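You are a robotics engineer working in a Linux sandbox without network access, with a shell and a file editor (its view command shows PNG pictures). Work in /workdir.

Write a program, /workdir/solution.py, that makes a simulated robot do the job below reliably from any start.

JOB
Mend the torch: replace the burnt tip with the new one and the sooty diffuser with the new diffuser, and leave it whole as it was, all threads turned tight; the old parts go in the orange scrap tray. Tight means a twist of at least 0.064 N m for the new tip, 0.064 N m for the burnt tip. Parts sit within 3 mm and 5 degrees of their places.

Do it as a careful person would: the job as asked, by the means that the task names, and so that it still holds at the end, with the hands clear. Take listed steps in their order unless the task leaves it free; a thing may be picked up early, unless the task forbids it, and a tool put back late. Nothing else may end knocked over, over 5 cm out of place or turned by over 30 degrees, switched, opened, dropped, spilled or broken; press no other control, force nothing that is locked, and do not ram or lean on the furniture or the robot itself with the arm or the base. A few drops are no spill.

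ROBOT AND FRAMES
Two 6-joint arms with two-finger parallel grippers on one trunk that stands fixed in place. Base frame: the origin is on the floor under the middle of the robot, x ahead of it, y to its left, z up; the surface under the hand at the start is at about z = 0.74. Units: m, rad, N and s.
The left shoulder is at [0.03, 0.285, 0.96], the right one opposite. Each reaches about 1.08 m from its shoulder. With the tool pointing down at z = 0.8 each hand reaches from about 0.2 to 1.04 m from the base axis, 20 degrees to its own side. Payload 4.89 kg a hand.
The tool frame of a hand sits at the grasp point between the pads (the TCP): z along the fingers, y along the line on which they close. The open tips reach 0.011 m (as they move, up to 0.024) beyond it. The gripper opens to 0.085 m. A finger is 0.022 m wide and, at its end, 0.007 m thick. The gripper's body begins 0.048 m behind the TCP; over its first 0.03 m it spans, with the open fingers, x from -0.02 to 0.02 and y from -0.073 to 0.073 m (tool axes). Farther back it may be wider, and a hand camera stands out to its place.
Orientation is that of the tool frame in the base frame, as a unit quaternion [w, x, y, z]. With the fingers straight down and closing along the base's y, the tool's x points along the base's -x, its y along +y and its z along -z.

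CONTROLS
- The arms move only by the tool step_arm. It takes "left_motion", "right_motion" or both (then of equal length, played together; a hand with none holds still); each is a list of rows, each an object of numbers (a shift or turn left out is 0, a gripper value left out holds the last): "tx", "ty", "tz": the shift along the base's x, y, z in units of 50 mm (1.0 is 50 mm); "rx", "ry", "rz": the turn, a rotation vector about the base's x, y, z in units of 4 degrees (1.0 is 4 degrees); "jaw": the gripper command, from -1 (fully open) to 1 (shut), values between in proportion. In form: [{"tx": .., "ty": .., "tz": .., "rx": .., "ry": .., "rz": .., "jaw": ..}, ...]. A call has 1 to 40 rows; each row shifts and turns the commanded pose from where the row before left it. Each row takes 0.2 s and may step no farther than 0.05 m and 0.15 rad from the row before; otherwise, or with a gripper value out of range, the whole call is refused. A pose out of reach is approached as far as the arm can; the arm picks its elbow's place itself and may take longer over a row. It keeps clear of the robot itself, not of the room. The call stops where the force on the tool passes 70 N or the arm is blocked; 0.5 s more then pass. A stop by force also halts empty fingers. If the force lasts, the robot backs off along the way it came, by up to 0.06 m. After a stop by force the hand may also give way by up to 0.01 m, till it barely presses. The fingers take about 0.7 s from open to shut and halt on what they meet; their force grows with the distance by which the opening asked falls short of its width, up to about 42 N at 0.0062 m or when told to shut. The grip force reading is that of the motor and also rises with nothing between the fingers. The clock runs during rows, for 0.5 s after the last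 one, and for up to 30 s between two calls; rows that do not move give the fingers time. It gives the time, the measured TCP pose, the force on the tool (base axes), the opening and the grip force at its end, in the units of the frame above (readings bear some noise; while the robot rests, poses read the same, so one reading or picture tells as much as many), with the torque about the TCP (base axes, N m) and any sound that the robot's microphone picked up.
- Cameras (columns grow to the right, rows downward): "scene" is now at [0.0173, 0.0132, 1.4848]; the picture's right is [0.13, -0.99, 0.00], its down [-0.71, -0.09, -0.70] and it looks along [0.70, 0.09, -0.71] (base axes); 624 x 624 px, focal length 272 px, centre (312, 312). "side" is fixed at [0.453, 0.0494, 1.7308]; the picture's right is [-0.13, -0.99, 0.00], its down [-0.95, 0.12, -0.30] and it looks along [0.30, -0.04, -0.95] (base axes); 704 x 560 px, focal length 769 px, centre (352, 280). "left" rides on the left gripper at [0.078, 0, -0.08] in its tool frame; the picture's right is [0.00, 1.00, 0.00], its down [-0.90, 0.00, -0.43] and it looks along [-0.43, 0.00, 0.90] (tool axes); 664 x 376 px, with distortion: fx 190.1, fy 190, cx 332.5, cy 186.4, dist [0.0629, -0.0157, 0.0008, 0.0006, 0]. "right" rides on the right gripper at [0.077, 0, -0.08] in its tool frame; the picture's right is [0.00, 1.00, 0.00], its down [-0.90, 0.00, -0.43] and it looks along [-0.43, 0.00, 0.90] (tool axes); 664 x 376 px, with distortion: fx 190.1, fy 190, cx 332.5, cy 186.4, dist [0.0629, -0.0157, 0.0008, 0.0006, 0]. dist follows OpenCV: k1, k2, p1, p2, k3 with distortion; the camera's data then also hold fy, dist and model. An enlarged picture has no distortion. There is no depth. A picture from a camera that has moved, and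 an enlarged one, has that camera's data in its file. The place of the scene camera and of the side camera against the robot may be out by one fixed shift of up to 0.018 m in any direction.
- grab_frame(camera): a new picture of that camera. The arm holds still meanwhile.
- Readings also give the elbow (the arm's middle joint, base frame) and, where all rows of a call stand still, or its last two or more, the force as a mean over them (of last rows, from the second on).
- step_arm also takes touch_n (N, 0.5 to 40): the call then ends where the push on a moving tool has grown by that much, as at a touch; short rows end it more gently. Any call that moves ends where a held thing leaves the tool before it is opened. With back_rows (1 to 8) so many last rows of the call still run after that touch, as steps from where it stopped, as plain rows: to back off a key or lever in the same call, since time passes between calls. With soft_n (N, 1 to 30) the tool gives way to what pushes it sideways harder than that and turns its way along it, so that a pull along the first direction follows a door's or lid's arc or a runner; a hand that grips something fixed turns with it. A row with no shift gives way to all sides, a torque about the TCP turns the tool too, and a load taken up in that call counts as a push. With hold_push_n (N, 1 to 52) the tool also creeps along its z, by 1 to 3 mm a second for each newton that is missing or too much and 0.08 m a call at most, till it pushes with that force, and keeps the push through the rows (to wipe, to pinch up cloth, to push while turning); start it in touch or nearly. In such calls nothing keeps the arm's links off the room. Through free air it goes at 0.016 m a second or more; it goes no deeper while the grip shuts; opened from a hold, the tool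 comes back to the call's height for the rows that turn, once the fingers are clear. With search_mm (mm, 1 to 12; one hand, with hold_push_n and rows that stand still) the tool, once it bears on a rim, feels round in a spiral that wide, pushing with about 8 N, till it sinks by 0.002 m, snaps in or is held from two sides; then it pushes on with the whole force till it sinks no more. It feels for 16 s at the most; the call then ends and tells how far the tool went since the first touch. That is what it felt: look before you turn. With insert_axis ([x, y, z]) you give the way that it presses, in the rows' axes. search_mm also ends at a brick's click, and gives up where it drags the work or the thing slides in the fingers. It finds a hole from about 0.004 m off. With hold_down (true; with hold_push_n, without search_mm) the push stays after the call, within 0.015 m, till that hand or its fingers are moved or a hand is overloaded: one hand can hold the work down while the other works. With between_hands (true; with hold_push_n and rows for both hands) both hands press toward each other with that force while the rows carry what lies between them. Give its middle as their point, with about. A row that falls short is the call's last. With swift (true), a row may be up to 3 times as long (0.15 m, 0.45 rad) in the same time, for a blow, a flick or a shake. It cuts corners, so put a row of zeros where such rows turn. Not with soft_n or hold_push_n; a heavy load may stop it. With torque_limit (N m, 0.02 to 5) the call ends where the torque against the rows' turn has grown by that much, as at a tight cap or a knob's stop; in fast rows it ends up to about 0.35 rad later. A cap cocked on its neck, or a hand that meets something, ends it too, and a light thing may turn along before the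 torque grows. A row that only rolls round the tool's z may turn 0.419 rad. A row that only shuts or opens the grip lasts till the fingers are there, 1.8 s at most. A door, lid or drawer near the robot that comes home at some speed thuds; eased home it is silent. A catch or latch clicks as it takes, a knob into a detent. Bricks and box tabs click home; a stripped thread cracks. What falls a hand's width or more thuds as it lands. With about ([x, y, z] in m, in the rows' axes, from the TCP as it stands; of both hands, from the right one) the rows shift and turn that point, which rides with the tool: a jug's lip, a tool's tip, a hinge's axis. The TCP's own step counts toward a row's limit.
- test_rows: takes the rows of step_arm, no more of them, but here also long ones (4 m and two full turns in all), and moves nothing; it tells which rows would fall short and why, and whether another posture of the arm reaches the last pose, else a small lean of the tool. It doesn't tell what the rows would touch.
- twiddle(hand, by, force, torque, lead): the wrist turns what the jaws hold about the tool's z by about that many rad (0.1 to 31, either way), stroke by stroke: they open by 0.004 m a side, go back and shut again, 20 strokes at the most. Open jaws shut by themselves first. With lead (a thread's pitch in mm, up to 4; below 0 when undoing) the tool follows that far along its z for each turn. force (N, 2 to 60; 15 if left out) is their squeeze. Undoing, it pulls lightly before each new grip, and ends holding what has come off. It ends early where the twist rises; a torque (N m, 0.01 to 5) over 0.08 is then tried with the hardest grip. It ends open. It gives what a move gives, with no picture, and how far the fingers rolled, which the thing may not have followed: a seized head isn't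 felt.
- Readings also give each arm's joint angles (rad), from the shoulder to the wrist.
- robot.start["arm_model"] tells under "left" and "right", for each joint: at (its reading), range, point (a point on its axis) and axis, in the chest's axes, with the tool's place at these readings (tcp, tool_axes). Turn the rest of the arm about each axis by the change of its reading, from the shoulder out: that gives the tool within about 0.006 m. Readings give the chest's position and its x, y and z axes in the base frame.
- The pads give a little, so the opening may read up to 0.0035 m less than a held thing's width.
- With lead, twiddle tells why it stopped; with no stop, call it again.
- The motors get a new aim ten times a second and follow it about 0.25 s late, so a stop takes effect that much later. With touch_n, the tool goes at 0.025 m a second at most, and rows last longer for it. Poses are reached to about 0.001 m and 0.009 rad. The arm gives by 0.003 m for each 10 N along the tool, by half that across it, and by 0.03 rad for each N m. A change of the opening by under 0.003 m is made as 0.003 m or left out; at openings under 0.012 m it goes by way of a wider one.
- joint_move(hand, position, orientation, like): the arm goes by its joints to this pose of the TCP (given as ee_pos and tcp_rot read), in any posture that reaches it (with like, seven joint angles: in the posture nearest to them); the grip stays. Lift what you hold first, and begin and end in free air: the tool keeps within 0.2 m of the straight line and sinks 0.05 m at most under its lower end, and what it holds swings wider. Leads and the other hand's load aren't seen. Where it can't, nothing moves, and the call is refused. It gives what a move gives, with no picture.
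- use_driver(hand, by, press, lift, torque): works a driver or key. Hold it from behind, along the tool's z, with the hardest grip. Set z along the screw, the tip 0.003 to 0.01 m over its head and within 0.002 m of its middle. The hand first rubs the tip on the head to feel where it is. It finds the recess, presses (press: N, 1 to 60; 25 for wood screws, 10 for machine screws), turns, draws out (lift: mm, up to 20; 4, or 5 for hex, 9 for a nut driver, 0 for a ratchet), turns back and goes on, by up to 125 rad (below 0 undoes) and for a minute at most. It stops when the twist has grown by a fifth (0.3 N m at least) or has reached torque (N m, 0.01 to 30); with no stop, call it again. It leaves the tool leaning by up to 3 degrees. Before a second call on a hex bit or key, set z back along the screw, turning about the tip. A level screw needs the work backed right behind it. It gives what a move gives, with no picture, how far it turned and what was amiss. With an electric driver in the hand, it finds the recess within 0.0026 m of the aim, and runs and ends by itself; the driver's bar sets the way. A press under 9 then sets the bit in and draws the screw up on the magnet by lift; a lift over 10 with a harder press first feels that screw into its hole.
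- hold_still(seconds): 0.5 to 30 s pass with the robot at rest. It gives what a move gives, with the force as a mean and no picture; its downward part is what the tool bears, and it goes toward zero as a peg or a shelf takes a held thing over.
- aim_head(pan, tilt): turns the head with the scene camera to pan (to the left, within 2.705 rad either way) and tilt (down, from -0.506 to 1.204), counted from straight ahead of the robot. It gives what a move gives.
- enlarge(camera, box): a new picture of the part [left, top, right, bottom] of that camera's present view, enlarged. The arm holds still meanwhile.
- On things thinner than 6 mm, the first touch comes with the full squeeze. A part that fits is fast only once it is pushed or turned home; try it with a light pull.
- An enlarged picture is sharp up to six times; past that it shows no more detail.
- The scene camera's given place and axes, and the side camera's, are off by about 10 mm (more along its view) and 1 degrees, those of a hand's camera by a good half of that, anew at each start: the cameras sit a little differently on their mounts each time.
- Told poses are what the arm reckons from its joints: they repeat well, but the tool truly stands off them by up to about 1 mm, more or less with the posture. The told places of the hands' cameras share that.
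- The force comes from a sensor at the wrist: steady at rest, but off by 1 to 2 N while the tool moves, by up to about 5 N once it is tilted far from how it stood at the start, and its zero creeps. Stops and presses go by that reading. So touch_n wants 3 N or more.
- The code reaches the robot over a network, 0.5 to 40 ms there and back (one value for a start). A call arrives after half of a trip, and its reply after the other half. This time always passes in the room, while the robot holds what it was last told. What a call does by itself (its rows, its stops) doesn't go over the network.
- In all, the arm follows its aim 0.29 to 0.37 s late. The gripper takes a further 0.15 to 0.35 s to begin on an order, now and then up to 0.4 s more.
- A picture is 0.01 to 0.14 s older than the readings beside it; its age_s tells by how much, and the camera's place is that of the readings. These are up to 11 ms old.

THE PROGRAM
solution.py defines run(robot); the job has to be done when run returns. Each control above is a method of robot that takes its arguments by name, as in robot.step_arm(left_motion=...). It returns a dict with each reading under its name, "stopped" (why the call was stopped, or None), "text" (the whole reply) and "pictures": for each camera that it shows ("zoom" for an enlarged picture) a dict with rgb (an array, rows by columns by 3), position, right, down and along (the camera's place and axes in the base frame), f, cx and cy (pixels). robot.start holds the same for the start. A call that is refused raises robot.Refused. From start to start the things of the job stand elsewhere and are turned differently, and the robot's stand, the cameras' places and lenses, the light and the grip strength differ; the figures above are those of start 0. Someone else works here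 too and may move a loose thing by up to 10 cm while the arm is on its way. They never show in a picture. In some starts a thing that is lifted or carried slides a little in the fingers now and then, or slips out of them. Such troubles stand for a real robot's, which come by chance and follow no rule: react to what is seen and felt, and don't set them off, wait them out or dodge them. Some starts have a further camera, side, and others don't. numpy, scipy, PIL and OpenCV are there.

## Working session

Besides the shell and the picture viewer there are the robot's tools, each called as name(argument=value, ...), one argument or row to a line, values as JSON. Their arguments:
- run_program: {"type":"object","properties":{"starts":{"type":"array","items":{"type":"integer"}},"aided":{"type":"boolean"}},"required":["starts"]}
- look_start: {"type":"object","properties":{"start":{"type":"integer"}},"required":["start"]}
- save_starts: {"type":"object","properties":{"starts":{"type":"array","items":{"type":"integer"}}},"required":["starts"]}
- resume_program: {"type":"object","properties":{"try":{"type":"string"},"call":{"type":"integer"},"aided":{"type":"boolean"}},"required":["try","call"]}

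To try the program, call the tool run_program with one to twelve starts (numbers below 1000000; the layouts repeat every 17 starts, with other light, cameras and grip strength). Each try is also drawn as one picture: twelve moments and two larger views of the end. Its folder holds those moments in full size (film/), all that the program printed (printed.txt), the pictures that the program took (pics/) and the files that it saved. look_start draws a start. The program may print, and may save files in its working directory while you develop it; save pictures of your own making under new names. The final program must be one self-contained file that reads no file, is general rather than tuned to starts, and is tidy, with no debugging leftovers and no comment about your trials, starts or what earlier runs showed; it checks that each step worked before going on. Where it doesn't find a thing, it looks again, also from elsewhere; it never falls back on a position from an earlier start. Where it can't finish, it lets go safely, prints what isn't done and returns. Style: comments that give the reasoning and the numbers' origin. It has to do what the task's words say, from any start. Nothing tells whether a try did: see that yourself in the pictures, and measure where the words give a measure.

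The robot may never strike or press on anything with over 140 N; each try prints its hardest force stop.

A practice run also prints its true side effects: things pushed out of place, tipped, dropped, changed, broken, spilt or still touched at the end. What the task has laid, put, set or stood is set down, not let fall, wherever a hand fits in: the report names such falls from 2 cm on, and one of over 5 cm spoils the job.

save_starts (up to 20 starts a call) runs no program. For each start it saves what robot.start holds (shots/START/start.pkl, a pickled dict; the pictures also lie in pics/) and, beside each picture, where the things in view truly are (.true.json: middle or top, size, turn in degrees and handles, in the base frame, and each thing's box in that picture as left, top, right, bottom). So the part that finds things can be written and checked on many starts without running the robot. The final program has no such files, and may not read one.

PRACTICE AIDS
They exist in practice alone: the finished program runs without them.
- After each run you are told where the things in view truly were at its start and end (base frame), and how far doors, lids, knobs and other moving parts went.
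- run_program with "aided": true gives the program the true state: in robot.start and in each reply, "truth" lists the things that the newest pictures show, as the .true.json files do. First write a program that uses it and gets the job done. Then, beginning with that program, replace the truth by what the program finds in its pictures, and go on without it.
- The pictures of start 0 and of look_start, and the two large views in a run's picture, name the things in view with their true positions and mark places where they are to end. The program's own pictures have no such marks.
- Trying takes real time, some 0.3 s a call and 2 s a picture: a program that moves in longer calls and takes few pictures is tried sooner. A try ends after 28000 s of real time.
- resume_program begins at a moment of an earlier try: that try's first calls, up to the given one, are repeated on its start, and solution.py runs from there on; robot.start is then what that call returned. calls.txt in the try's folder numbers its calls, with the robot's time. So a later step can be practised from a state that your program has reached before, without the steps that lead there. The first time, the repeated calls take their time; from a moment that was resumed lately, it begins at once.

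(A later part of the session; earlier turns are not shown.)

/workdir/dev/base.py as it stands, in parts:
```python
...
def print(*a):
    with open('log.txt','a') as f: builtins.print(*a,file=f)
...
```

```bash
cd /workdir/dev && ls ../runs | tail -30; for s in 114 115 116; do echo == $s; grep -E "STEP|SETBACK|XX|GRASP|PUT|Not done|mended" ../runs/014_start$s/log.txt | cut -c1-170; done
```

```text
011_start2
011_start3
011_start4
011_start6
012_start1
012_start13
012_start2
012_start3
013_start102
013_start103
013_start104
013_start105
013_start106
013_start107
013_start108
013_start109
013_start110
013_start111
013_start112
013_start113
014_start114
014_start115
014_start116
014_start117
014_start118
014_start119
014_start120
014_start121
014_start122
014_start123
== 114
[   0.0 #0] STEP find the torch
[  61.4 #26] STEP find the new parts
[ 104.3 #46] STEP pull the nozzle off
[ 129.0 #56] XX DROP nozzle [ 0.581  -0.1021  0.9579]
[ 132.7 #58] SETBACK the nozzle slipped out of the fingers 
[ 165.4 #74] STEP unscrew the burnt tip
[ 306.7 #85] STEP put the burnt tip in the tray
[ 306.7 #85] XX DROP burnt tip [0.6528 0.0869 0.9465]
[ 312.8 #87] SETBACK the burnt tip slipped out of the fingers 
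[ 334.6 #102] GRASP burnt tip [0.8345 0.0317 0.7647] [36.469  0.   ] 0.012 0.02
[ 341.1 #106] SETBACK the fingers met something beside the burnt tip 
[ 363.5 #115] GRASP burnt tip [0.8345 0.0317 0.7647] [36.4582  0.    ] 0.012 0.02
[ 372.8 #121] SETBACK the fingers met something beside the burnt tip 
[ 395.0 #130] GRASP burnt tip [0.8346 0.0319 0.7647] [36.5994  0.    ] 0.012 0.02
[ 402.0 #134] SETBACK the fingers met something beside the burnt tip 
[ 424.8 #143] GRASP burnt tip [0.8346 0.0318 0.7647] [36.7142  0.    ] 0.012 0.02
[ 436.1 #150] XX DROP burnt tip [0.6836 0.1062 0.9267]
[ 440.4 #152] SETBACK the burnt tip slipped out of the fingers 
[ 464.3 #165] GRASP burnt tip [0.7032 0.1046 0.7649] [38.6407  0.    ] 0.012 0.02
[ 478.8 #173] PUT burnt tip [0.6264 0.155  0.7684] [35.8826  1.8987]
[ 503.2 #186] STEP lift the sooty diffuser off
[ 522.3 #196] STEP put the sooty diffuser in the tray
[ 522.3 #196] XX DROP sooty diffuser [0.6252 0.1314 0.9576]
[ 526.2 #198] SETBACK the sooty diffuser slipped out of the fingers 
[ 549.1 #213] STEP slip the new diffuser on
[ 556.6 #217] GRASP new diffuser [ 0.563  -0.1101  0.7694] [78.5469  0.    ] 0.0197 0.02
[ 568.0 #223] XX DROP new diffuser [ 0.6792 -0.0695  0.9009]
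[ 572.5 #225] SETBACK the new diffuser slipped out of the fingers 
[ 613.1 #244] GRASP new diffuser [ 0.6721 -0.0716  0.7694] [18.6887  0.    ] 0.0197 0.02
[ 625.5 #252] XX DROP new diffuser [ 0.7346 -0.0508  0.8972]
[ 628.5 #254] SETBACK the new diffuser slipped out of the fingers 
[ 643.4 #261] STEP screw the new tip in
[ 651.0 #265] GRASP new tip [ 0.5838 -0.0126  0.7746] [26.2323  0.    ] 0.012 0.02
[ 666.4 #274] XX DROP new tip [ 0.5837 -0.0127  0.8458]
[ 668.9 #276] SETBACK the new tip slipped out of the fingers 
[ 684.6 #285] GRASP new tip [0.5757 0.0171 0.7668] [-74.5147  30.    ] 0.012 0.02
[ 704.8 #293] PUT new tip [ 0.5223 -0.0986  0.7647] [ 35.4737 -60.2055]
[ 730.5 #304] GRASP new tip [ 0.5049 -0.1104  0.7746] [20.5313  0.    ] 0.012 0.02
[ 888.7 #339] STEP press the nozzle on
[ 896.5 #343] GRASP nozzle [ 0.565  -0.1657  0.7691] [64.3068 30.    ] 0.0274 0.02
[ 916.4 #354] PUT nozzle [ 0.5713 -0.1357  0.7802] [  1.2801 -59.8304]
[ 942.3 #365] GRASP nozzle [ 0.5548 -0.136   0.785 ] [16.2866  0.    ] 0.0274 0.02
== 115
[   0.0 #0] STEP find the torch
[  62.6 #26] STEP find the new parts
[  92.5 #40] STEP pull the nozzle off
[ 111.8 #50] XX DROP nozzle [0.7826 0.0001 0.9036]
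[ 116.5 #52] SETBACK XX caught again 
[ 122.1 #55] PUT nozzle [ 0.6065 -0.0677  0.7866] [20.8963  0.0632]
[ 126.2 #57] SETBACK the nozzle did not touch down where it should 
[ 134.0 #60] PUT nozzle [ 0.6065 -0.0677  0.7866] [20.8963  0.0632]
[ 138.2 #62] SETBACK the nozzle did not touch down where it should 
[ 146.0 #65] PUT nozzle [ 0.6065 -0.0677  0.7866] [20.8963  0.0632]
[ 150.2 #67] SETBACK the nozzle did not touch down where it should 
[ 158.0 #70] PUT nozzle [ 0.6065 -0.0677  0.7866] [20.8963  0.0632]
[ 162.2 #72] SETBACK the nozzle did not touch down where it should 
[ 170.0 #75] PUT nozzle [ 0.6065 -0.0677  0.7866] [20.8963  0.0632]
[ 174.0 #77] SETBACK the nozzle did not touch down where it should 
[ 181.9 #80] PUT nozzle [ 0.6065 -0.0677  0.7866] [20.8963  0.0632]
[ 185.6 #82] SETBACK the nozzle did not touch down where it should 
[ 193.2 #85] PUT nozzle [ 0.6065 -0.0677  0.7866] [20.8963  0.0632]
[ 196.9 #87] SETBACK the nozzle did not touch down where it should 
[ 204.6 #90] PUT nozzle [ 0.6065 -0.0677  0.7866] [20.8963  0.0632]
[ 208.2 #92] SETBACK the nozzle did not touch down where it should 
[ 215.9 #95] PUT nozzle [ 0.6065 -0.0677  0.7866] [20.8963  0.0632]
[ 219.6 #97] SETBACK the nozzle did not touch down where it should 
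[ 227.3 #100] PUT nozzle [ 0.6065 -0.0677  0.7866] [20.8963  0.0632]
[ 230.9 #102] SETBACK the nozzle did not touch down where it should 
[ 238.4 #105] PUT nozzle [ 0.6065 -0.0677  0.7866] [20.8963  0.0632]
[ 242.1 #107] SETBACK the nozzle did not touch down where it should 
== 116
[   0.0 #0] STEP find the torch
[  62.6 #26] STEP find the new parts
[  83.5 #38] STEP pull the nozzle off
[ 106.5 #47] XX DROP nozzle [ 0.6895 -0.1675  0.9549]
[ 110.0 #49] SETBACK the nozzle slipped out of the fingers 
[ 143.3 #66] STEP unscrew the burnt tip
[ 298.1 #78] STEP put the burnt tip in the tray
[ 298.1 #78] XX DROP burnt tip [ 0.77   -0.0952  0.9225]
[ 302.6 #80] SETBACK the burnt tip slipped out of the fingers 
[ 333.6 #93] GRASP burnt tip [ 0.5895 -0.031   0.7647] [23.7743  0.    ] 0.012 0.02
[ 349.2 #102] PUT burnt tip [0.7102 0.1006 0.7682] [29.4106  1.2416]
[ 373.9 #115] STEP lift the sooty diffuser off
[ 394.9 #126] STEP put the sooty diffuser in the tray
[ 394.9 #126] XX DROP sooty diffuser [0.7274 0.0616 0.9542]
[ 399.0 #128] SETBACK the sooty diffuser slipped out of the fingers 
[ 501.7 #175] STEP slip the new diffuser on
[ 509.6 #179] GRASP new diffuser [ 0.6972 -0.2832  0.7694] [0.2298 0.    ] 0.0197 0.02
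[ 515.3 #183] SETBACK the new diffuser has moved 
[ 539.7 #194] GRASP new diffuser [ 0.7859 -0.2667  0.7694] [1.4968 0.    ] 0.0197 0.02
[ 557.2 #205] XX DROP new diffuser [ 0.7828 -0.149   0.8805]
[ 562.4 #207] SETBACK XX caught again 
[ 592.7 #222] STEP screw the new tip in
[ 600.9 #226] GRASP new tip [ 0.7369 -0.2505  0.7746] [2.9672 0.    ] 0.012 0.02
[ 614.4 #233] XX DROP new tip [ 0.7369 -0.2498  0.8386]
[ 617.2 #235] SETBACK the new tip slipped out of the fingers 
[ 633.6 #244] GRASP new tip [ 0.7335 -0.2352  0.7647] [-77.1448   0.    ] 0.012 0.02
[ 654.1 #253] PUT new tip [ 0.6447 -0.2099  0.7641] [7.289  0.9919]
[ 676.9 #264] GRASP new tip [ 0.6381 -0.2114  0.7669] [ 7.1309 30.    ] 0.012 0.02
[ 693.6 #274] PUT new tip [ 0.6369 -0.119   0.765 ] [ 44.6389 -59.8604]
[ 721.1 #285] GRASP new tip [ 0.6206 -0.1354  0.7746] [14.5903  0.    ] 0.012 0.02
[ 886.5 #321] STEP press the nozzle on
[ 894.8 #325] GRASP nozzle [ 0.5322 -0.2002  0.7668] [14.2325  0.    ] 0.0274 0.02
[ 910.6 #335] PUT nozzle [ 0.5669 -0.1855  0.7664] [10.9179  0.293 ]
[ 933.9 #346] GRASP nozzle [ 0.5677 -0.1847  0.7668] [11.0818  0.    ] 0.0274 0.02
[ 949.3 #355] PUT nozzle [ 0.5676 -0.1854  0.7668] [10.9179  0.2339]
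[ 972.9 #366] GRASP nozzle [ 0.5671 -0.185   0.7668] [10.5766  0.    ] 0.0274 0.02
[ 987.6 #375] PUT nozzle [ 0.5672 -0.1854  0.7663] [10.9179  0.7144]
[1010.9 #386] GRASP nozzle [ 0.5665 -0.1848  0.7668] [11.1025  0.    ] 0.0274 0.02
[1026.3 #395] PUT nozzle [ 0.5667 -0.1855  0.7666] [10.9179  0.1831]
[1049.5 #406] GRASP nozzle [ 0.5664 -0.1846  0.7668] [10.5219  0.    ] 0.0274 0.02
[1066.0 #416] PUT nozzle [ 0.5677 -0.1853  0.7663] [10.9179  0.6824]
[1089.2 #427] SETBACK the nozzle does not sit straight in the fingers 
[1103.8 #433] GRASP nozzle [ 0.5667 -0.1847  0.7668] [11.2448  0.    ] 0.0274 0.02
[1120.3 #443] PUT nozzle [ 0.5665 -0.1856  0.767 ] [10.9179  0.3899]
[1143.2 #454] GRASP nozzle [ 0.5656 -0.1845  0.7668] [10.7828  0.    ] 0.0274 0.02
[1159.9 #464] PUT nozzle [ 0.5668 -0.1855  0.7666] [10.9179  0.1843]
[1182.9 #475] GRASP nozzle [ 0.5662 -0.1846  0.7668] [10.8347  0.    ] 0.0274 0.02
[1199.6 #485] PUT nozzle [ 0.5676 -0.1854  0.7661] [10.9179  0.3885]
[1222.7 #496] GRASP nozzle [ 0.5661 -0.1845  0.7668] [10.9358  0.    ] 0.0274 0.02
[1238.0 #505] PUT nozzle [ 0.5672 -0.1854  0.7659] [10.9179  0.4784]
[1261.1 #516] GRASP nozzle [ 0.5657 -0.1851  0.7668] [11.0176  0.    ] 0.0274 0.02
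[1278.4 #527] PUT nozzle [ 0.5674 -0.1854  0.7658] [10.9179  0.5089]
[1301.5 #538] SETBACK the nozzle does not sit straight in the fingers 
[1316.0 #544] GRASP nozzle [ 0.5653 -0.185   0.7668] [11.3897  0.    ] 0.0274 0.02
[1333.4 #555] PUT nozzle [ 0.5667 -0.1855  0.7662] [10.9179  0.1494]
[1356.4 #566] GRASP nozzle [ 0.5674 -0.1852  0.7668] [10.774  0.   ] 0.0274 0.02
[1374.2 #577] PUT nozzle [ 0.5674 -0.1854  0.767 ] [10.9179  0.5046]
[1374.2 #577] XX DROP nozzle [ 0.5674 -0.1854  0.818 ]
[1377.9 #579] SETBACK the nozzle slipped out of the fingers 
[1397.0 #588] GRASP nozzle [ 0.5691 -0.1847  0.7668] [13.8065  0.    ] 0.0274 0.02
[1411.0 #596] PUT nozzle [ 0.5671 -0.1855  0.7668] [10.9179  0.1937]
[1434.3 #607] GRASP nozzle [ 0.5673 -0.1853  0.7668] [10.9045  0.    ] 0.0274 0.02
[1448.9 #615] PUT nozzle [ 0.5667 -0.1855  0.7667] [10.9179  0.7534]
[1472.0 #626] GRASP nozzle [ 0.5667 -0.1856  0.7668] [10.8078  0.    ] 0.0274 0.02
[1490.0 #637] PUT nozzle [ 0.5681 -0.1853  0.7662] [10.9179  0.3726]
[1513.3 #648] GRASP nozzle [ 0.567  -0.1851  0.7668] [10.8435  0.    ] 0.0274 0.02
[1530.4 #659] PUT nozzle [ 0.5667 -0.1855  0.7665] [10.9179  0.7979]
[1553.6 #670] GRASP nozzle [ 0.5681 -0.1848  0.7668] [10.6438  0.    ] 0.0274 0.02
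[1568.9 #679] PUT nozzle [ 0.5672 -0.1854  0.7665] [10.9179  0.6096]
[1592.0 #690] SETBACK the nozzle does not sit straight in the fingers 
[1606.6 #696] GRASP nozzle [ 0.5677 -0.1848  0.7668] [11.2563  0.    ] 0.0274 0.02
[1621.9 #705] PUT nozzle [ 0.5668 -0.1855  0.7667] [10.9179  0.7092]
[1645.0 #716] GRASP nozzle [ 0.5668 -0.1849  0.7668] [10.7782  0.    ] 0.0274 0.02
[1662.3 #727] PUT nozzle [ 0.5669 -0.1855  0.7663] [10.9179  0.4183]
[1685.5 #738] GRASP nozzle [ 0.5667 -0.185   0.7668] [10.8881  0.    ] 0.0274 0.02
[1700.8 #747] PUT nozzle [ 0.567  -0.1855  0.7662] [10.9179  0.3953]
[1724.1 #758] GRASP nozzle [ 0.567  -0.1846  0.7668] [10.7663  0.    ] 0.0274 0.02
[1740.0 #768] PUT nozzle [ 0.5674 -0.1854  0.7669] [10.9179  0.1578]
[1763.2 #779] GRASP nozzle [ 0.5669 -0.1843  0.7668] [10.7764  0.    ] 0.0274 0.02
[1778.5 #788] PUT nozzle [ 0.567  -0.1855  0.7668] [10.9179  0.3045]
[1801.9 #799] SETBACK the nozzle does not sit straight in the fingers 
[1816.5 #805] GRASP nozzle [ 0.5668 -0.185   0.7668] [10.5859  0.    ] 0.0274 0.02
[1831.8 #814] PUT nozzle [ 0.5667 -0.1855  0.7661] [10.9179  0.589 ]
[1855.0 #825] GRASP nozzle [ 0.5661 -0.185   0.7668] [11.2068  0.    ] 0.0274 0.02
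[1872.3 #836] PUT nozzle [ 0.5672 -0.1854  0.766 ] [10.9179  0.5886]
[1895.3 #847] GRASP nozzle [ 0.5662 -0.1852  0.7668] [11.1426  0.    ] 0.0274 0.02
[1911.3 #857] PUT nozzle [ 0.5674 -0.1854  0.7667] [10.9179  0.6507]
[1934.7 #868] GRASP nozzle [ 0.5655 -0.1852  0.7669] [10.6117  0.    ] 0.0274 0.02
[1949.4 #877] PUT nozzle [ 0.5667 -0.1855  0.7667] [10.9179  0.7213]
[1972.9 #888] GRASP nozzle [ 0.5654 -0.1848  0.7669] [10.8309  0.    ] 0.0274 0.02
[1988.0 #897] PUT nozzle [ 0.5665 -0.1856  0.7666] [10.9179  0.8794]
[2011.0 #908] SETBACK the nozzle does not sit straight in the fingers 
```

```bash
cd /workdir/dev && ./lg 014_start116 321 347 200 | grep -v "^\[.*\] \. " ; for s in 120 121 122 123; do echo == $s; grep -E "STEP|SETBACK|XX|GRASP|PUT|Not done|mended|SURVEY" ../runs/014_start$s/log.txt | cut -c1-170 | head -60; done
```

```text
[886.5 #321] straight 0.92 0.78 askew 0.91 0.82 [-0.1999 -0.0782 -0.3763] [0.0124 -0.0118 0.9999]
[886.5 #321] FIT 58 ontorch new tip [0.7831 -0.1503 0.8735] axis [0.002 0. 1. ] score 0.92 sharp 0.78 moved [-0.1 0.4 0.8] [0.1 0. 0. ] vs truth [-0.9 -0.3 -1.5]
[886.5 #321] HOME? new tip [0.1192 -0.0969 -0.2229] [0.0015 0. 1. ]
[886.5 #321] STEP press the nozzle on
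[886.5 #321] FIND nozzle [0.5361 -0.199 0.753 ]
[890.8 #323] resting [2.01 1.79 1.74 1.62 1.1 ]
[890.8 #323] FIT 59 locate1 nozzle [0.5363 -0.1994 0.7533] axis [0.971 0.237 -0.016] score 0.95 sharp 0.88 moved [-0.4 1.3 -2.1] [-1.7 0.9 0. ] vs truth [-0.7 -0.4 -0.7]
[894.8 #325] resting [2.16 1.87 1.5 1.46 1.02]
[894.8 #325] FIT 60 locate2 nozzle [0.5361 -0.1993 0.7534] axis [0.969 0.246 -0.008] score 0.94 sharp 0.82 moved [-0.5 -0.3 -0.1] [-2.2 0.4 0. ] vs truth [-0.9 -0.3 -0.6]
[894.8 #325] HOME? nozzle [-246.8776 -48.9976 -107.2321] [0.9693 0.2458 -0.0076]
[894.8 #325] GRASP nozzle [0.5322 -0.2002 0.7668] [14.2325 0. ] 0.0274 0.02
[901.7 #330] FIT 61 hover nozzle [0.5364 -0.199 0.7531] axis [0.969 0.246 -0.008] score 0.95 sharp 0.80 moved [-0.1 0.1 0.4] [0. 0. 0.] vs truth [-0.6 -0. -0.9]
[910.6 #335] PUT nozzle [0.5669 -0.1855 0.7664] [10.9179 0.293 ]
[924.5 #341] FIND nozzle [0.5711 -0.1841 0.754 ]
[930.0 #344] resting [2.15 1.91 1.35 1.22 1.21]
[930.0 #344] FIT 62 locate1 nozzle [0.5716 -0.1839 0.7529] axis [0.983 0.184 -0.016] score 0.94 sharp 0.89 moved [-0. 0.1 0.5] [1.4 0.9 0. ] vs truth [-0.4 0.1 -0.1]
[933.9 #346] resting [2.32 1.93 1.19 1.18 1.13]
[933.9 #346] FIT 63 locate2 nozzle [0.5716 -0.184 0.7527] axis [0.981 0.192 -0.008] score 0.94 sharp 0.82 moved [0.2 -0. 0.6] [0.9 0.5 0. ] vs truth [-0.4 0. -0.3]
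[933.9 #346] GRASP nozzle [0.5677 -0.1847 0.7668] [11.0818 0. ] 0.0274 0.02
== 120
[   0.0 #0] STEP find the torch
[  59.6 #26] SURVEY {'torch': (array([ 0.7834, -0.1015,  0.7393]), 90), 'plate': (array([ 0.7834, -0.1015,  0.7393]), 90), 'nozzle': (array([ 0.7834, -0.1015,  0.8603]), 
[  59.6 #26] STEP find the new parts
[  81.3 #38] STEP pull the nozzle off
[ 104.0 #47] XX DROP nozzle [ 0.6912 -0.1245  0.955 ]
[ 107.3 #49] SETBACK the nozzle slipped out of the fingers 
[ 140.2 #66] STEP unscrew the burnt tip
[ 287.4 #80] STEP put the burnt tip in the tray
[ 287.4 #80] XX DROP burnt tip [0.7534 0.005  0.9367]
[ 292.8 #82] SETBACK the burnt tip slipped out of the fingers 
[ 309.4 #93] SETBACK the hand cannot get at the burnt tip 
[ 325.2 #101] SETBACK the hand cannot get at the burnt tip 
[ 341.0 #109] SETBACK the hand cannot get at the burnt tip 
[ 356.9 #117] SETBACK the hand cannot get at the burnt tip 
[ 372.7 #125] SETBACK the hand cannot get at the burnt tip 
[ 379.3 #127] STEP lift the sooty diffuser off
[ 399.2 #137] STEP put the sooty diffuser in the tray
[ 399.2 #137] XX DROP sooty diffuser [0.736  0.0574 0.9464]
[ 402.9 #139] SETBACK the sooty diffuser slipped out of the fingers 
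[ 416.9 #150] SETBACK the hand cannot get at the sooty diffuser 
[ 433.0 #158] SETBACK the hand cannot get at the sooty diffuser 
[ 449.1 #166] SETBACK the hand cannot get at the sooty diffuser 
[ 465.1 #174] SETBACK the hand cannot get at the sooty diffuser 
[ 481.1 #182] SETBACK the hand cannot get at the sooty diffuser 
[ 487.6 #184] STEP slip the new diffuser on
[ 496.2 #188] GRASP new diffuser [ 0.7127 -0.2599  0.7695] [2.2721 0.    ] 0.0197 0.02
[ 510.1 #197] XX DROP new diffuser [ 0.7617 -0.1501  0.9012]
[ 514.0 #199] SETBACK the new diffuser slipped out of the fingers 
[ 548.5 #216] GRASP new diffuser [ 0.8193 -0.1714  0.7695] [-6.5366  0.    ] 0.0197 0.02
[ 565.8 #227] PUT new diffuser [ 0.5737 -0.1475  0.7694] [14.6069  0.3499]
[ 587.6 #238] GRASP new diffuser [ 0.5744 -0.1481  0.7695] [14.531  0.   ] 0.0197 0.02
[ 624.8 #256] STEP screw the new tip in
[ 633.0 #260] GRASP new tip [ 0.9256 -0.3012  0.7747] [-1.0119  0.    ] 0.012 0.02
[ 645.6 #267] XX DROP new tip [ 0.9254 -0.3019  0.8462]
[ 648.1 #269] SETBACK the new tip slipped out of the fingers 
[ 664.4 #278] GRASP new tip [ 0.9003 -0.3148  0.7672] [31.6638 30.    ] 0.012 0.02
[ 680.1 #286] PUT new tip [ 0.5891 -0.1325  0.7651] [ 44.6069 -58.6162]
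[ 706.0 #297] GRASP new tip [ 0.5735 -0.1488  0.7747] [14.4895  0.    ] 0.012 0.02
[ 718.9 #305] XX DROP new tip [ 0.5735 -0.1487  0.7995]
[ 721.8 #307] SETBACK the new tip slipped out of the fingers 
[ 739.6 #316] GRASP new tip [ 0.5735 -0.1498  0.7747] [14.3931  0.    ] 0.012 0.02
[ 902.3 #354] STEP press the nozzle on
[ 910.0 #358] GRASP nozzle [ 0.6428 -0.1924  0.7695] [46.1121 30.    ] 0.0274 0.02
[ 926.2 #367] PUT nozzle [ 0.5857 -0.1359  0.7801] [ 44.6069 -59.4755]
[ 932.8 #369] XX DROP nozzle [ 0.5857 -0.1359  0.7689]
[ 937.3 #371] SETBACK XX caught again 
[ 949.8 #373] SETBACK the right arm was held up on its way 
[ 951.0 #375] PUT nozzle [ 0.5857 -0.1359  0.7801] [ 44.6069 -59.4755]
[ 978.0 #386] GRASP nozzle [ 0.5736 -0.1481  0.7851] [14.5522  0.    ] 0.0274 0.02
== 121
[   0.0 #0] STEP find the torch
[  61.2 #26] SURVEY {'torch': (array([ 0.8332, -0.0487,  0.7398]), 90), 'plate': (array([ 0.8332, -0.0487,  0.7398]), 90), 'nozzle': (array([ 0.8332, -0.0487,  0.8608]), 
[  61.2 #26] STEP find the new parts
[  87.5 #40] STEP pull the nozzle off
[ 110.6 #49] XX DROP nozzle [ 0.8263 -0.0508  0.9515]
[ 113.3 #51] SETBACK the nozzle slipped out of the fingers 
[ 146.1 #68] STEP unscrew the burnt tip
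[ 287.6 #79] STEP put the burnt tip in the tray
[ 294.5 #81] PUT burnt tip [0.6647 0.1383 0.7792] [33.3553 -0.3415]
[ 319.1 #94] STEP lift the sooty diffuser off
[ 338.4 #104] STEP put the sooty diffuser in the tray
[ 338.4 #104] XX DROP sooty diffuser [0.7517 0.035  0.9337]
[ 341.7 #106] SETBACK the sooty diffuser slipped out of the fingers 
[ 369.1 #121] GRASP sooty diffuser [ 0.7589 -0.0065  0.7674] [164.73 -30.  ] 0.0218 0.02
[ 395.1 #131] PUT sooty diffuser [0.6742 0.0983 0.7727] [45.6053  0.    ]
[ 418.6 #144] STEP slip the new diffuser on
[ 432.3 #152] GRASP new diffuser [ 0.6655 -0.0025  0.77  ] [24.0997  0.    ] 0.0197 0.007
[ 443.6 #159] XX DROP new diffuser [ 0.7177 -0.0166  0.8705]
[ 447.2 #161] SETBACK the new diffuser slipped out of the fingers 
[ 470.1 #172] SETBACK the hand cannot get at the new diffuser 
[ 483.8 #178] SETBACK the hand cannot get at the new diffuser 
[ 498.2 #184] SETBACK the hand cannot get at the new diffuser 
[ 512.6 #190] SETBACK the hand cannot get at the new diffuser 
[ 527.0 #196] SETBACK the hand cannot get at the new diffuser 
== 122
[   0.0 #0] STEP find the torch
[  61.7 #26] SURVEY {'torch': (array([ 0.7857, -0.0496,  0.74  ]), 90), 'plate': (array([ 0.7857, -0.0496,  0.74  ]), 90), 'nozzle': (array([ 0.7857, -0.0496,  0.861 ]), 
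[  61.7 #26] STEP find the new parts
[  90.3 #40] STEP pull the nozzle off
[ 118.5 #52] PUT nozzle [ 0.6041 -0.107   0.7866] [17.5689  0.1133]
[ 118.5 #52] XX DROP nozzle [ 0.6041 -0.107   0.8676]
[ 121.9 #54] SETBACK the nozzle slipped out of the fingers 
[ 160.3 #71] STEP unscrew the burnt tip
[ 305.2 #85] STEP put the burnt tip in the tray
[ 305.2 #85] XX DROP burnt tip [ 0.7829 -0.0473  0.9122]
[ 308.1 #87] SETBACK XX caught again 
[ 309.5 #88] SETBACK the burnt tip slipped out of the fingers 
[ 352.4 #105] PUT burnt tip [0.6831 0.1952 0.7794] [35.8275  0.0889]
[ 377.1 #118] STEP lift the sooty diffuser off
[ 398.7 #130] STEP put the sooty diffuser in the tray
[ 398.7 #130] XX DROP sooty diffuser [0.7013 0.156  0.955 ]
[ 402.6 #132] SETBACK the sooty diffuser slipped out of the fingers 
[ 416.9 #143] STEP slip the new diffuser on
[ 426.5 #147] GRASP new diffuser [ 0.6767 -0.276   0.7702] [0.9181 0.    ] 0.0197 0.02
[ 440.3 #156] XX DROP new diffuser [ 0.7386 -0.1464  0.896 ]
[ 444.6 #158] SETBACK the new diffuser slipped out of the fingers 
[ 465.2 #169] GRASP new diffuser [ 0.7277 -0.18    0.7675] [-71.4152  30.    ] 0.0197 0.02
[ 486.9 #179] PUT new diffuser [ 0.6719 -0.1112  0.7653] [-13.7418 -60.2088]
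[ 486.9 #179] XX DROP new diffuser [ 0.6347 -0.1088  0.9158]
[ 490.7 #181] SETBACK the new diffuser slipped out of the fingers 
[ 507.8 #190] GRASP new diffuser [ 0.8175 -0.111   0.7652] [89.3216  0.    ] 0.0218 0.02
[ 528.7 #200] PUT new diffuser [ 0.6548 -0.1068  0.7648] [16.2582  0.    ]
[ 550.7 #211] GRASP new diffuser [ 0.659  -0.0914  0.7675] [-73.8765  30.    ] 0.0197 0.02
[ 573.3 #221] PUT new diffuser [ 0.6716 -0.1111  0.7646] [-13.7418 -60.1364]
[ 597.7 #232] GRASP new diffuser [ 0.6578 -0.106   0.7702] [16.2561  0.    ] 0.0197 0.02
[ 632.8 #250] STEP screw the new tip in
[ 641.3 #254] GRASP new tip [ 0.9246 -0.3177  0.7754] [-2.113  0.   ] 0.012 0.02
[ 654.6 #261] XX DROP new tip [ 0.7936 -0.0649  0.9219]
[ 659.5 #263] SETBACK the new tip slipped out of the fingers 
[ 693.5 #280] GRASP new tip [ 0.8024 -0.1138  0.7629] [-102.7065  -60.    ] 0.012 0.02
[ 718.9 #290] PUT new tip [ 0.6374 -0.1119  0.7723] [16.2582 32.0634]
[ 742.3 #301] GRASP new tip [ 0.6636 -0.1021  0.7654] [18.7374  0.    ] 0.012 0.02
[ 757.8 #311] PUT new tip [ 0.6311 -0.1566  0.7654] [12.4492  0.1675]
[ 780.1 #322] GRASP new tip [ 0.6313 -0.1556  0.7654] [12.7775  0.    ] 0.012 0.02
[ 794.0 #331] PUT new tip [ 0.6315 -0.1565  0.7656] [12.4492 -0.0585]
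[ 816.9 #342] GRASP new tip [ 0.6312 -0.1554  0.7654] [12.3081  0.    ] 0.012 0.02
[ 830.9 #351] PUT new tip [ 0.6312 -0.1565  0.7659] [12.4492 -0.0833]
[ 853.5 #362] GRASP new tip [ 0.6316 -0.155   0.7654] [12.5488  0.    ] 0.012 0.02
[ 867.3 #371] PUT new tip [ 0.6317 -0.1564  0.7656] [12.4492 -0.2241]
[ 889.8 #382] SETBACK the new tip does not sit straight in the fingers 
[ 904.2 #388] GRASP new tip [ 0.632  -0.1552  0.7654] [12.6261  0.    ] 0.012 0.02
[ 919.3 #398] PUT new tip [ 0.6307 -0.1567  0.7661] [12.4492 -0.0063]
[ 941.8 #409] GRASP new tip [ 0.6315 -0.1551  0.7654] [12.6583  0.    ] 0.012 0.02
[ 958.3 #420] PUT new tip [ 0.6306 -0.1567  0.7661] [12.4492  0.057 ]
[ 980.6 #431] GRASP new tip [ 0.6325 -0.1554  0.7654] [12.3045  0.    ] 0.012 0.02
[ 997.0 #442] PUT new tip [ 0.6312 -0.1565  0.7656] [12.4492 -0.0651]
[1019.5 #453] GRASP new tip [ 0.6327 -0.1552  0.7654] [12.4516  0.    ] 0.012 0.02
[1036.0 #464] PUT new tip [ 0.6312 -0.1565  0.7653] [12.4492  0.1842]
[1058.8 #475] GRASP new tip [ 0.6329 -0.1555  0.7654] [12.4952  0.    ] 0.012 0.02
[1072.9 #484] PUT new tip [ 0.6313 -0.1565  0.7655] [12.4492 -0.0821]
[1095.5 #495] SETBACK the new tip does not sit straight in the fingers 
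[1110.0 #501] GRASP new tip [ 0.6329 -0.1551  0.7654] [12.4337  0.    ] 0.012 0.02
[1123.6 #510] PUT new tip [ 0.6311 -0.1566  0.7659] [12.4492 -0.1791]
[1146.2 #521] GRASP new tip [ 0.6327 -0.1555  0.7654] [12.4331  0.    ] 0.012 0.02
[1162.7 #532] PUT new tip [ 0.6313 -0.1565  0.7645] [12.4492  0.003 ]
== 123
[   0.0 #0] STEP find the torch
[  59.7 #26] SURVEY {'torch': (array([ 0.6835, -0.0507,  0.7395]), 90), 'plate': (array([ 0.6835, -0.0507,  0.7395]), 90), 'nozzle': (array([ 0.6835, -0.0507,  0.8605]), 
[  59.7 #26] STEP find the new parts
[  80.2 #38] STEP pull the nozzle off
[ 105.0 #49] PUT nozzle [ 0.5046 -0.1157  0.7864] [19.9858 -0.0394]
[ 118.5 #55] STEP unscrew the burnt tip
[ 264.1 #69] STEP put the burnt tip in the tray
[ 264.1 #69] XX DROP burnt tip [0.6686 0.1183 0.941 ]
[ 269.6 #71] SETBACK the burnt tip slipped out of the fingers 
[ 282.7 #79] SETBACK the right arm was held up on its way 
[ 306.4 #91] GRASP burnt tip [0.6876 0.1403 0.7635] [100.577   0.   ] 0.037 0.02
[ 308.2 #92] SETBACK there is no clear way for the arm 
[ 325.6 #101] GRASP burnt tip [0.6873 0.1403 0.7635] [100.5477   0.    ] 0.037 0.02
[ 327.6 #102] SETBACK there is no clear way for the arm 
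[ 345.0 #111] GRASP burnt tip [0.6876 0.1403 0.7635] [100.5648   0.    ] 0.037 0.02
[ 347.0 #112] SETBACK there is no clear way for the arm 
[ 364.6 #121] GRASP burnt tip [0.6873 0.1402 0.7635] [100.7432   0.    ] 0.037 0.02
[ 385.2 #132] PUT burnt tip [0.6503 0.2458 0.7676] [39.7765  0.    ]
[ 409.3 #145] STEP lift the sooty diffuser off
[ 425.5 #154] XX DROP sooty diffuser [ 0.6835 -0.0501  0.8961]
[ 429.6 #156] SETBACK the sooty diffuser slipped out of the fingers 
[ 455.5 #169] STEP put the sooty diffuser in the tray
[ 458.9 #171] PUT sooty diffuser [0.6658 0.2075 0.7734] [67.138  -0.0202]
[ 483.6 #184] STEP slip the new diffuser on
[ 492.5 #188] GRASP new diffuser [ 0.6303 -0.0976  0.7697] [17.6794  0.    ] 0.0197 0.02
[ 504.1 #195] XX DROP new diffuser [ 0.6758 -0.0575  0.9113]
[ 507.6 #197] SETBACK the new diffuser slipped out of the fingers 
[ 541.5 #214] GRASP new diffuser [ 0.6493 -0.0802  0.7818] [18.6045 15.    ] 0.0197 0.02
[ 556.7 #223] PUT new diffuser [ 0.4253 -0.1163  0.7714] [ 8.2066 15.0629]
[ 578.7 #234] GRASP new diffuser [ 0.4311 -0.117   0.7697] [22.9885  0.    ] 0.0197 0.02
[ 614.2 #252] STEP screw the new tip in
[ 622.4 #256] GRASP new tip [ 0.7982 -0.1871  0.7749] [7.5393 0.    ] 0.012 0.02
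[ 635.1 #263] XX DROP new tip [ 0.7002 -0.0706  0.9163]
[ 639.0 #265] SETBACK the new tip slipped out of the fingers 
[ 672.5 #282] GRASP new tip [ 0.7141 -0.1154  0.7649] [86.7339  0.    ] 0.012 0.02
[ 686.8 #289] XX DROP new tip [ 0.5248 -0.1156  0.949 ]
[ 692.1 #291] SETBACK the new tip slipped out of the fingers 
[ 709.5 #300] GRASP new tip [ 0.4541 -0.2813  0.7669] [-109.801   15.   ] 0.012 0.02
[ 728.3 #308] PUT new tip [ 0.427  -0.116   0.7677] [ 8.2066 15.1877]
[ 750.0 #319] GRASP new tip [ 0.4304 -0.1158  0.7649] [8.334 0.   ] 0.012 0.02
[ 767.1 #330] PUT new tip [ 0.431  -0.1151  0.7651] [23.2066  0.2226]
[ 789.7 #341] GRASP new tip [ 0.432  -0.1152  0.7649] [23.1611  0.    ] 0.012 0.02
[ 804.0 #350] PUT new tip [ 0.431  -0.1151  0.7649] [23.2066  0.0753]
[ 826.5 #361] GRASP new tip [ 0.4328 -0.1161  0.7649] [23.1187  0.    ] 0.012 0.02
[ 843.1 #372] PUT new tip [ 0.4313 -0.115   0.7647] [23.2066 -0.0784]
[ 865.5 #383] GRASP new tip [ 0.4317 -0.1154  0.7649] [23.5534  0.    ] 0.012 0.02
[ 880.9 #393] PUT new tip [ 0.4311 -0.1151  0.7651] [23.2066  0.2164]
[ 903.1 #404] SETBACK the new tip does not sit straight in the fingers 
[ 917.5 #410] GRASP new tip [ 0.4332 -0.1158  0.7649] [23.124  0.   ] 0.012 0.02
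[ 931.6 #419] PUT new tip [ 0.4313 -0.115   0.7647] [23.2066 -0.1285]
[ 954.0 #430] GRASP new tip [ 0.4324 -0.1163  0.7649] [23.4527  0.    ] 0.012 0.02
[ 967.9 #439] PUT new tip [ 0.4314 -0.1149  0.7648] [23.2066 -0.2583]
[ 990.5 #450] GRASP new tip [ 0.4331 -0.1158  0.7649] [23.2098  0.    ] 0.012 0.02
[1006.1 #460] PUT new tip [ 0.431  -0.1151  0.7645] [23.2066 -0.1798]
[1028.5 #471] GRASP new tip [ 0.4337 -0.1165  0.7649] [23.2054  0.    ] 0.012 0.02
[1042.4 #480] PUT new tip [ 0.4314 -0.115   0.7656] [23.2066 -0.1866]
[1064.7 #491] GRASP new tip [ 0.4325 -0.1167  0.7649] [23.2266  0.    ] 0.012 0.02
[1079.0 #500] PUT new tip [ 0.4312 -0.115   0.7651] [23.2066 -0.05  ]
[1101.6 #511] SETBACK the new tip does not sit straight in the fingers 
[1116.0 #517] GRASP new tip [ 0.4332 -0.1163  0.7649] [23.5766  0.    ] 0.012 0.02
```

```bash
cd /workdir/dev && grep SURVEY ../runs/014_start114/log.txt; ./lg 014_start114 98 107 220; ./lg 014_start114 143 150 220; ls ../runs/014_start114/ | head -50
```

```text
[  61.4 #26] SURVEY {'torch': (array([ 0.7346, -0.0501,  0.7392]), 90), 'plate': (array([ 0.7346, -0.0501,  0.7392]), 90), 'nozzle': (array([ 0.7346, -0.0501,  0.8602]), 90), 'leaflet': (array([0.8701, 0.0043, 0.74  ]), 7), 'burnt tip': (array([ 0.7346, -0.0501,  0.8737]), 90), 'sooty diffuser': (array([ 0.7346, -0.0501,  0.8511]), 90), 'tray': (array([0.6233, 0.1367, 0.7392]), 73), 'block': (array([ 0.7741, -0.2503,  0.7392]), 90)} [0.966  0.0153 0.74  ]
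[327.5 #98] resting [1.08 0.87 0.71 0.7 0.63]
[327.5 #98] FIT 18 locate1 burnt tip [0.6232 0.0667 0.7512] axis [0.957 -0.289 0.007] score -0.00 sharp 0.28 moved [-2. -0.6 1.6] [4.8 -0.4 0. ] vs truth [-209.8 35.7 5.2]
[330.7 #99] . r [0.7616 0.0608 0.844 ] yaw -23 tilt -0.2 err [1.1 -0.5 -0.2] 0.3 w 85.1 F [-0.3 0.2 -0. ] Tz 0.01 q7 0.85 
[330.7 #100] resting [2.19 2.01 1.77 1.64 1.51]
[330.7 #100] FIT 19 locate1 burnt tip [0.8355 0.0297 0.7423] axis [0.798 0.602 0.005] score 0.84 sharp 0.88 moved [2.9 -2. 1.4] [-1. -0.3 0. ] vs truth [2.5 -1.3 -3.7]
[334.6 #101] . r [0.7701 -0.0129 0.8438] yaw 37 tilt -0.3 err [0.7 0.3 -0.4] 0.3 w 85.1 F [0. -0.1 -0.1] Tz 0.01 q7 -0.28 
[334.6 #102] resting [2.2 2.01 1.32 1.3 1.26]
[334.6 #102] FIT 20 locate2 burnt tip [0.8333 0.0308 0.7452] axis [0.804 0.594 -0.019] score 0.80 sharp 0.84 moved [0. 0.2 0.3] [-0.5 1.1 0. ] vs truth [0.3 -0.2 -0.8]
[334.6 #102] GRASP burnt tip [0.8345 0.0317 0.7647] [36.469 0. ] 0.012 0.02
[336.6 #103] . r [0.7701 -0.0129 0.8438] yaw 37 tilt -0.3 err [0.7 0.3 -0.4] 0.3 w 32.3 F [-0. -0.1 -0.1] Tz 0.0 q7 -0.28 
[339.3 #104] . r [0.8349 0.032 0.7884] yaw 36 tilt -0.1 err [0.4 0.3 -0.5] 0.4 w 32.3 F [-0.2 -0.4 -0. ] Tz 0.01 q7 -0.26 
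[339.3 #105] FIT 21 hover burnt tip [0.8332 0.0309 0.745 ] axis [0.804 0.594 -0.019] score 0.92 sharp 0.89 moved [0.3 0.2 -0.1] [0. 0. 0.] vs truth [0.2 -0.1 -1. ]
[341.1 #106] . r [0.8344 0.0319 0.7756] yaw 36 tilt -0.2 err [-0.1 0.2 10.9] 0.4 w 32.3 F [0.1 0.3 0.3] Tz 0.01 q7 -0.26 stopped in row 6 (right hand): TOUCH
[341.1 #106] SETBACK the fingers met something beside the burnt tip 
[342.4 #107] . r [0.8342 0.0319 0.7769] yaw 36 tilt -0.2 err [-0.3 0.2 1.3] 0.0 w 42.5 F [-0.4 -0.2 0.1] Tz 0.0 q7 -0.26 
[424.8 #143] resting [2.33 2.15 1.43 1.34 1.25]
[424.8 #143] FIT 29 locate2 burnt tip [0.8334 0.0309 0.7451] axis [0.801 0.598 -0.023] score 0.79 sharp 0.82 moved [0.1 -0.1 -0.1] [-0.7 1.3 0. ] vs truth [0.4 -0.1 -0.9]
[424.8 #143] GRASP burnt tip [0.8346 0.0318 0.7647] [36.7142 0. ] 0.012 0.02
[426.9 #144] . r [0.7744 -0.0139 0.8452] yaw 36 tilt -0.3 err [1.2 -0.1 1. ] 0.5 w 31.7 F [-0.1 -0.5 0.1] Tz 0.0 q7 -0.28 
[429.6 #145] . r [0.8361 0.0316 0.7902] yaw 36 tilt -0.3 err [1.5 -0.2 1.2] 0.6 w 31.7 F [-0.2 -0.7 -0.3] Tz 0.0 q7 -0.26 
[430.8 #146] . r [0.8348 0.0316 0.7893] yaw 36 tilt -0.3 err [1.4 -0.3 1.3] 0.6 w 31.7 F [-0.4 -0.6 -0.2] Tz 0.0 q7 -0.26 
[430.8 #147] FIT 30 hover burnt tip [0.8333 0.0309 0.7452] axis [0.801 0.598 -0.023] score 0.94 sharp 0.85 moved [0.1 0.1 -0.1] [0. 0. 0.] vs truth [0.3 -0.1 -0.8]
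[433.0 #148] . r [0.8345 0.0315 0.765 ] yaw 36 tilt -0.3 err [1.1 -0.4 1.3] 0.6 w 31.7 F [0. -0.5 0.6] Tz 0.0 q7 -0.26 
[434.4 #149] . r [0.8345 0.0315 0.7649] yaw 37 tilt -0.3 err [1.1 -0.4 1.2] 0.3 w 12.1 F [-0.2 -0.5 0.4] Tz 0.0 q7 -0.26 
[436.1 #150] . r [0.8346 0.0318 0.7886] yaw 37 tilt -0.3 err [1.2 -0.1 0.6] 0.3 w 12.1 F [-0.6 -0.7 -0.2] Tz 0.0 q7 -0.26 
[436.1 #150] XX DROP burnt tip [0.6836 0.1062 0.9267]
calls.txt
film
film.png
fit01_cal.jpg
fit01_cal.pkl
fit02_cal2.jpg
fit02_cal2.pkl
fit03_plate.jpg
fit03_plate.pkl
fit04_locate1.jpg
fit04_locate1.pkl
fit05_locate2.jpg
fit05_locate2.pkl
fit06_locate1.jpg
fit06_locate1.pkl
fit07_locate1.jpg
fit07_locate1.pkl
fit08_locate1.jpg
fit08_locate1.pkl
fit09_locate1.jpg
fit09_locate1.pkl
fit10_locate2.jpg
fit10_locate2.pkl
fit11_ontorch.jpg
fit11_ontorch.pkl
fit12_ontorch.jpg
fit12_ontorch.pkl
fit13_ontorch.jpg
fit13_ontorch.pkl
fit14_locate1.jpg
fit14_locate1.pkl
fit15_locate2.jpg
fit15_locate2.pkl
fit16_ontorch.jpg
fit16_ontorch.pkl
fit17_locate1.jpg
fit17_locate1.pkl
fit18_locate1.jpg
fit18_locate1.pkl
fit19_locate1.jpg
fit19_locate1.pkl
fit20_locate2.jpg
fit20_locate2.pkl
fit21_hover.jpg
fit21_hover.pkl
fit22_locate1.jpg
fit22_locate1.pkl
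fit23_locate2.jpg
fit23_locate2.pkl
fit24_hover.jpg
```

```bash
cd /workdir/dev && ./lg 014_start114 116 122 220; ./lg 014_start114 131 135 220; ls ../runs/014_start114/ | grep -v ^fit; cat ../runs/014_start114/printed.txt | tail -20
```

```text
[365.7 #116] . r [0.7714 -0.0133 0.8461] yaw 37 tilt -0.0 err [-1.8 0.7 1.9] 0.1 w 31.9 F [-0.5 0.1 -0. ] Tz 0.01 q7 -0.28 
[368.3 #117] . r [0.8329 0.0314 0.7908] yaw 37 tilt -0.0 err [-1.6 -0.3 1.9] 0.2 w 31.9 F [-0.5 -0.4 -0.2] Tz 0.01 q7 -0.26 
[369.5 #118] . r [0.8338 0.0325 0.7897] yaw 37 tilt -0.0 err [-2. 0.6 2.3] 0.2 w 31.9 F [-0.6 -0.3 0.3] Tz 0.0 q7 -0.26 
[370.8 #119] . r [0.8349 0.0316 0.7888] yaw 37 tilt -0.0 err [-1.5 0.4 2. ] 0.2 w 31.9 F [-0.6 -0.2 -0.2] Tz 0.02 q7 -0.26 
[370.8 #120] FIT 24 hover burnt tip [0.8332 0.031 0.745 ] axis [0.804 0.594 -0.018] score 0.93 sharp 0.87 moved [0.3 0.2 0. ] [0. 0. 0.] vs truth [0.2 -0. -1. ]
[372.8 #121] . r [0.8349 0.0319 0.7729] yaw 37 tilt -0.0 err [-1.5 0.7 10.4] 0.2 w 31.9 F [-0.8 -0.1 0.5] Tz 0.01 q7 -0.26 stopped in row 7 (right hand): TOUCH
[372.8 #121] SETBACK the fingers met something beside the burnt tip 
[374.1 #122] . r [0.8346 0.0318 0.7738] yaw 37 tilt -0.0 err [-1.8 0.6 0.9] 0.0 w 42.0 F [-1. -0.1 0.4] Tz 0.0 q7 -0.26 
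[397.0 #131] . r [0.7732 -0.014 0.844 ] yaw 37 tilt 0.0 err [0.1 -0. -0.2] 0.1 w 31.7 F [-0.4 0. 0.2] Tz -0.01 q7 -0.29 
[399.6 #132] . r [0.8347 0.0316 0.7887] yaw 37 tilt 0.0 err [0.1 -0.3 -0.2] 0.1 w 31.7 F [-0. 0.3 0.7] Tz 0.02 q7 -0.26 
[399.6 #133] FIT 27 hover burnt tip [0.8333 0.0311 0.7451] axis [0.803 0.596 -0.018] score 0.94 sharp 0.88 moved [0.1 0.2 -0. ] [0. 0. 0.] vs truth [0.3 0.1 -0.9]
[402.0 #134] . r [0.8346 0.0318 0.7695] yaw 37 tilt 0.0 err [-0. -0.1 4.8] 0.1 w 31.7 F [-1. -0.3 0.2] Tz -0.01 q7 -0.26 stopped in row 7 (right hand): TOUCH
[402.0 #134] SETBACK the fingers met something beside the burnt tip 
[403.2 #135] . r [0.8345 0.0319 0.7698] yaw 37 tilt 0.0 err [-0.1 0. 0.3] 0.0 w 41.6 F [-1. -0.1 0.4] Tz 0.0 q7 -0.26 
calls.txt
film
film.png
log.txt
pics
printed.txt
solution.py
The new tip bore a twist of 0.14 N m.
The torch is mended and the old parts are in the tray.
sim 1001 s, cpu 34 s, calls 388
[ 132.7 #58] SETBACK the nozzle slipped out of the fingers 
[ 312.8 #87] SETBACK the burnt tip slipped out of the fingers 
[ 341.1 #106] SETBACK the fingers met something beside the burnt tip 
[ 372.8 #121] SETBACK the fingers met something beside the burnt tip 
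[ 402.0 #134] SETBACK the fingers met something beside the burnt tip 
[ 440.4 #152] SETBACK the burnt tip slipped out of the fingers 
[ 526.2 #198] SETBACK the sooty diffuser slipped out of the fingers 
[ 572.5 #225] SETBACK the new diffuser slipped out of the fingers 
[ 628.5 #254] SETBACK the new diffuser slipped out of the fingers 
[ 668.9 #276] SETBACK the new tip slipped out of the fingers 
```

View /workdir/runs/014_start114/film.png

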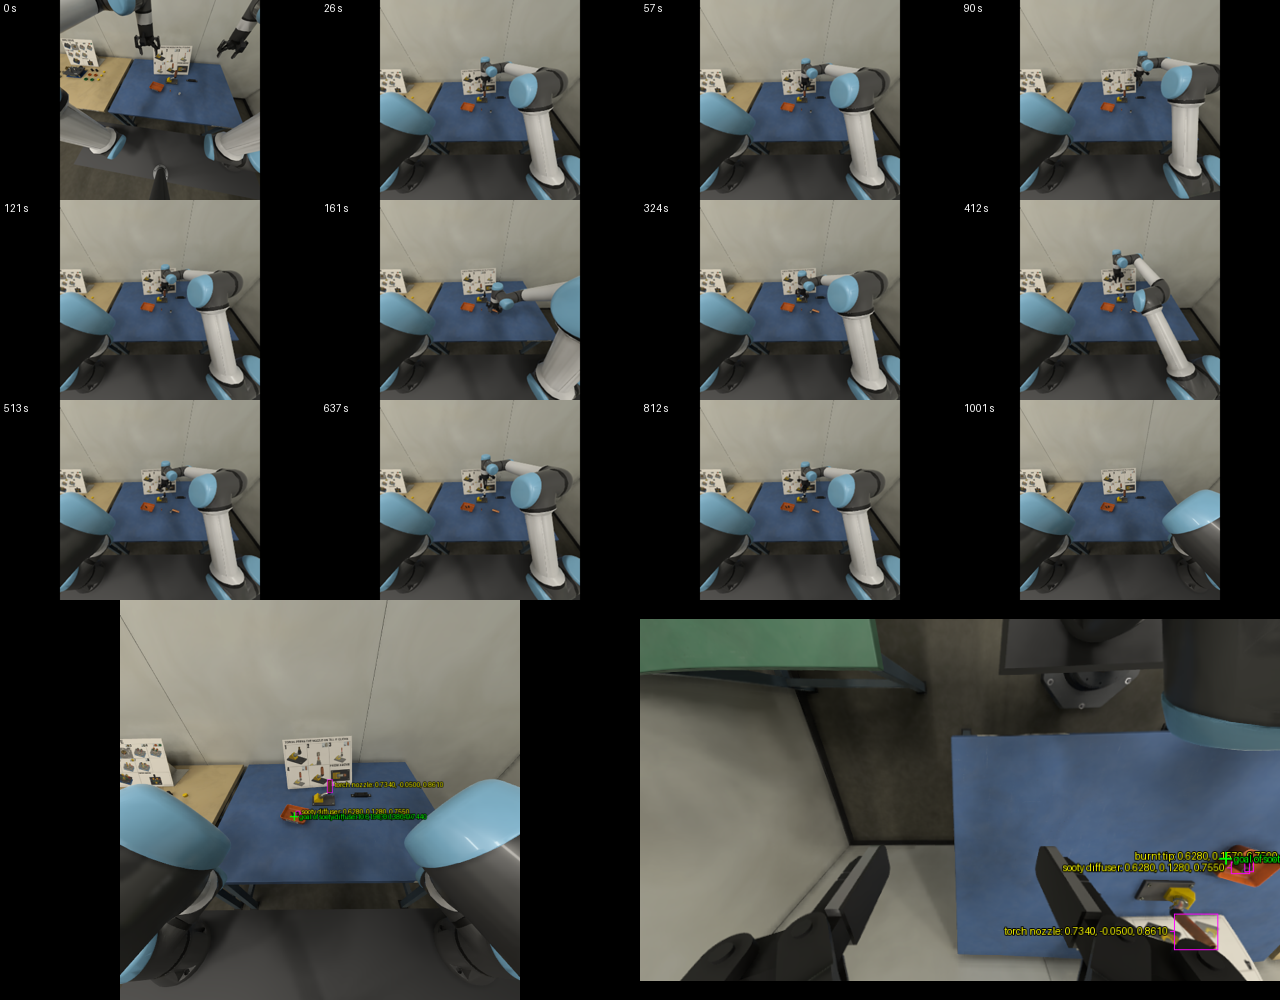

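```bash
cd /workdir && python3 -c "
import cv2,numpy as np
a=cv2.imread('start0/pics/000_side.png'); b=cv2.imread('start0/pics/000_scene.png')
print(a.shape,b.shape)
b=cv2.resize(b[0:260,120:560],None,fx=2.5,fy=2.5,interpolation=cv2.INTER_CUBIC)
cv2.imwrite('/tmp/b.png',b)
"; ls runs/014_start114/film | head -20; ls runs | head -30
```

```text
(560, 704, 3) (624, 624, 3)
00_0s.png
01_26s.png
02_57s.png
03_90s.png
04_121s.png
05_161s.png
06_324s.png
07_412s.png
08_513s.png
09_637s.png
10_812s.png
11_1001s.png
003_start0
004_start0
005_start0
006_start0
007_start0
008_start0
008_start11
008_start16
008_start2
008_start8
008_start9
009_start0
009_start16
009_start8
010_start0
010_start13
010_start16
010_start5
011_start1
011_start13
011_start2
011_start3
011_start4
011_start6
012_start1
012_start13
012_start2
012_start3
013_start102
013_start103
```

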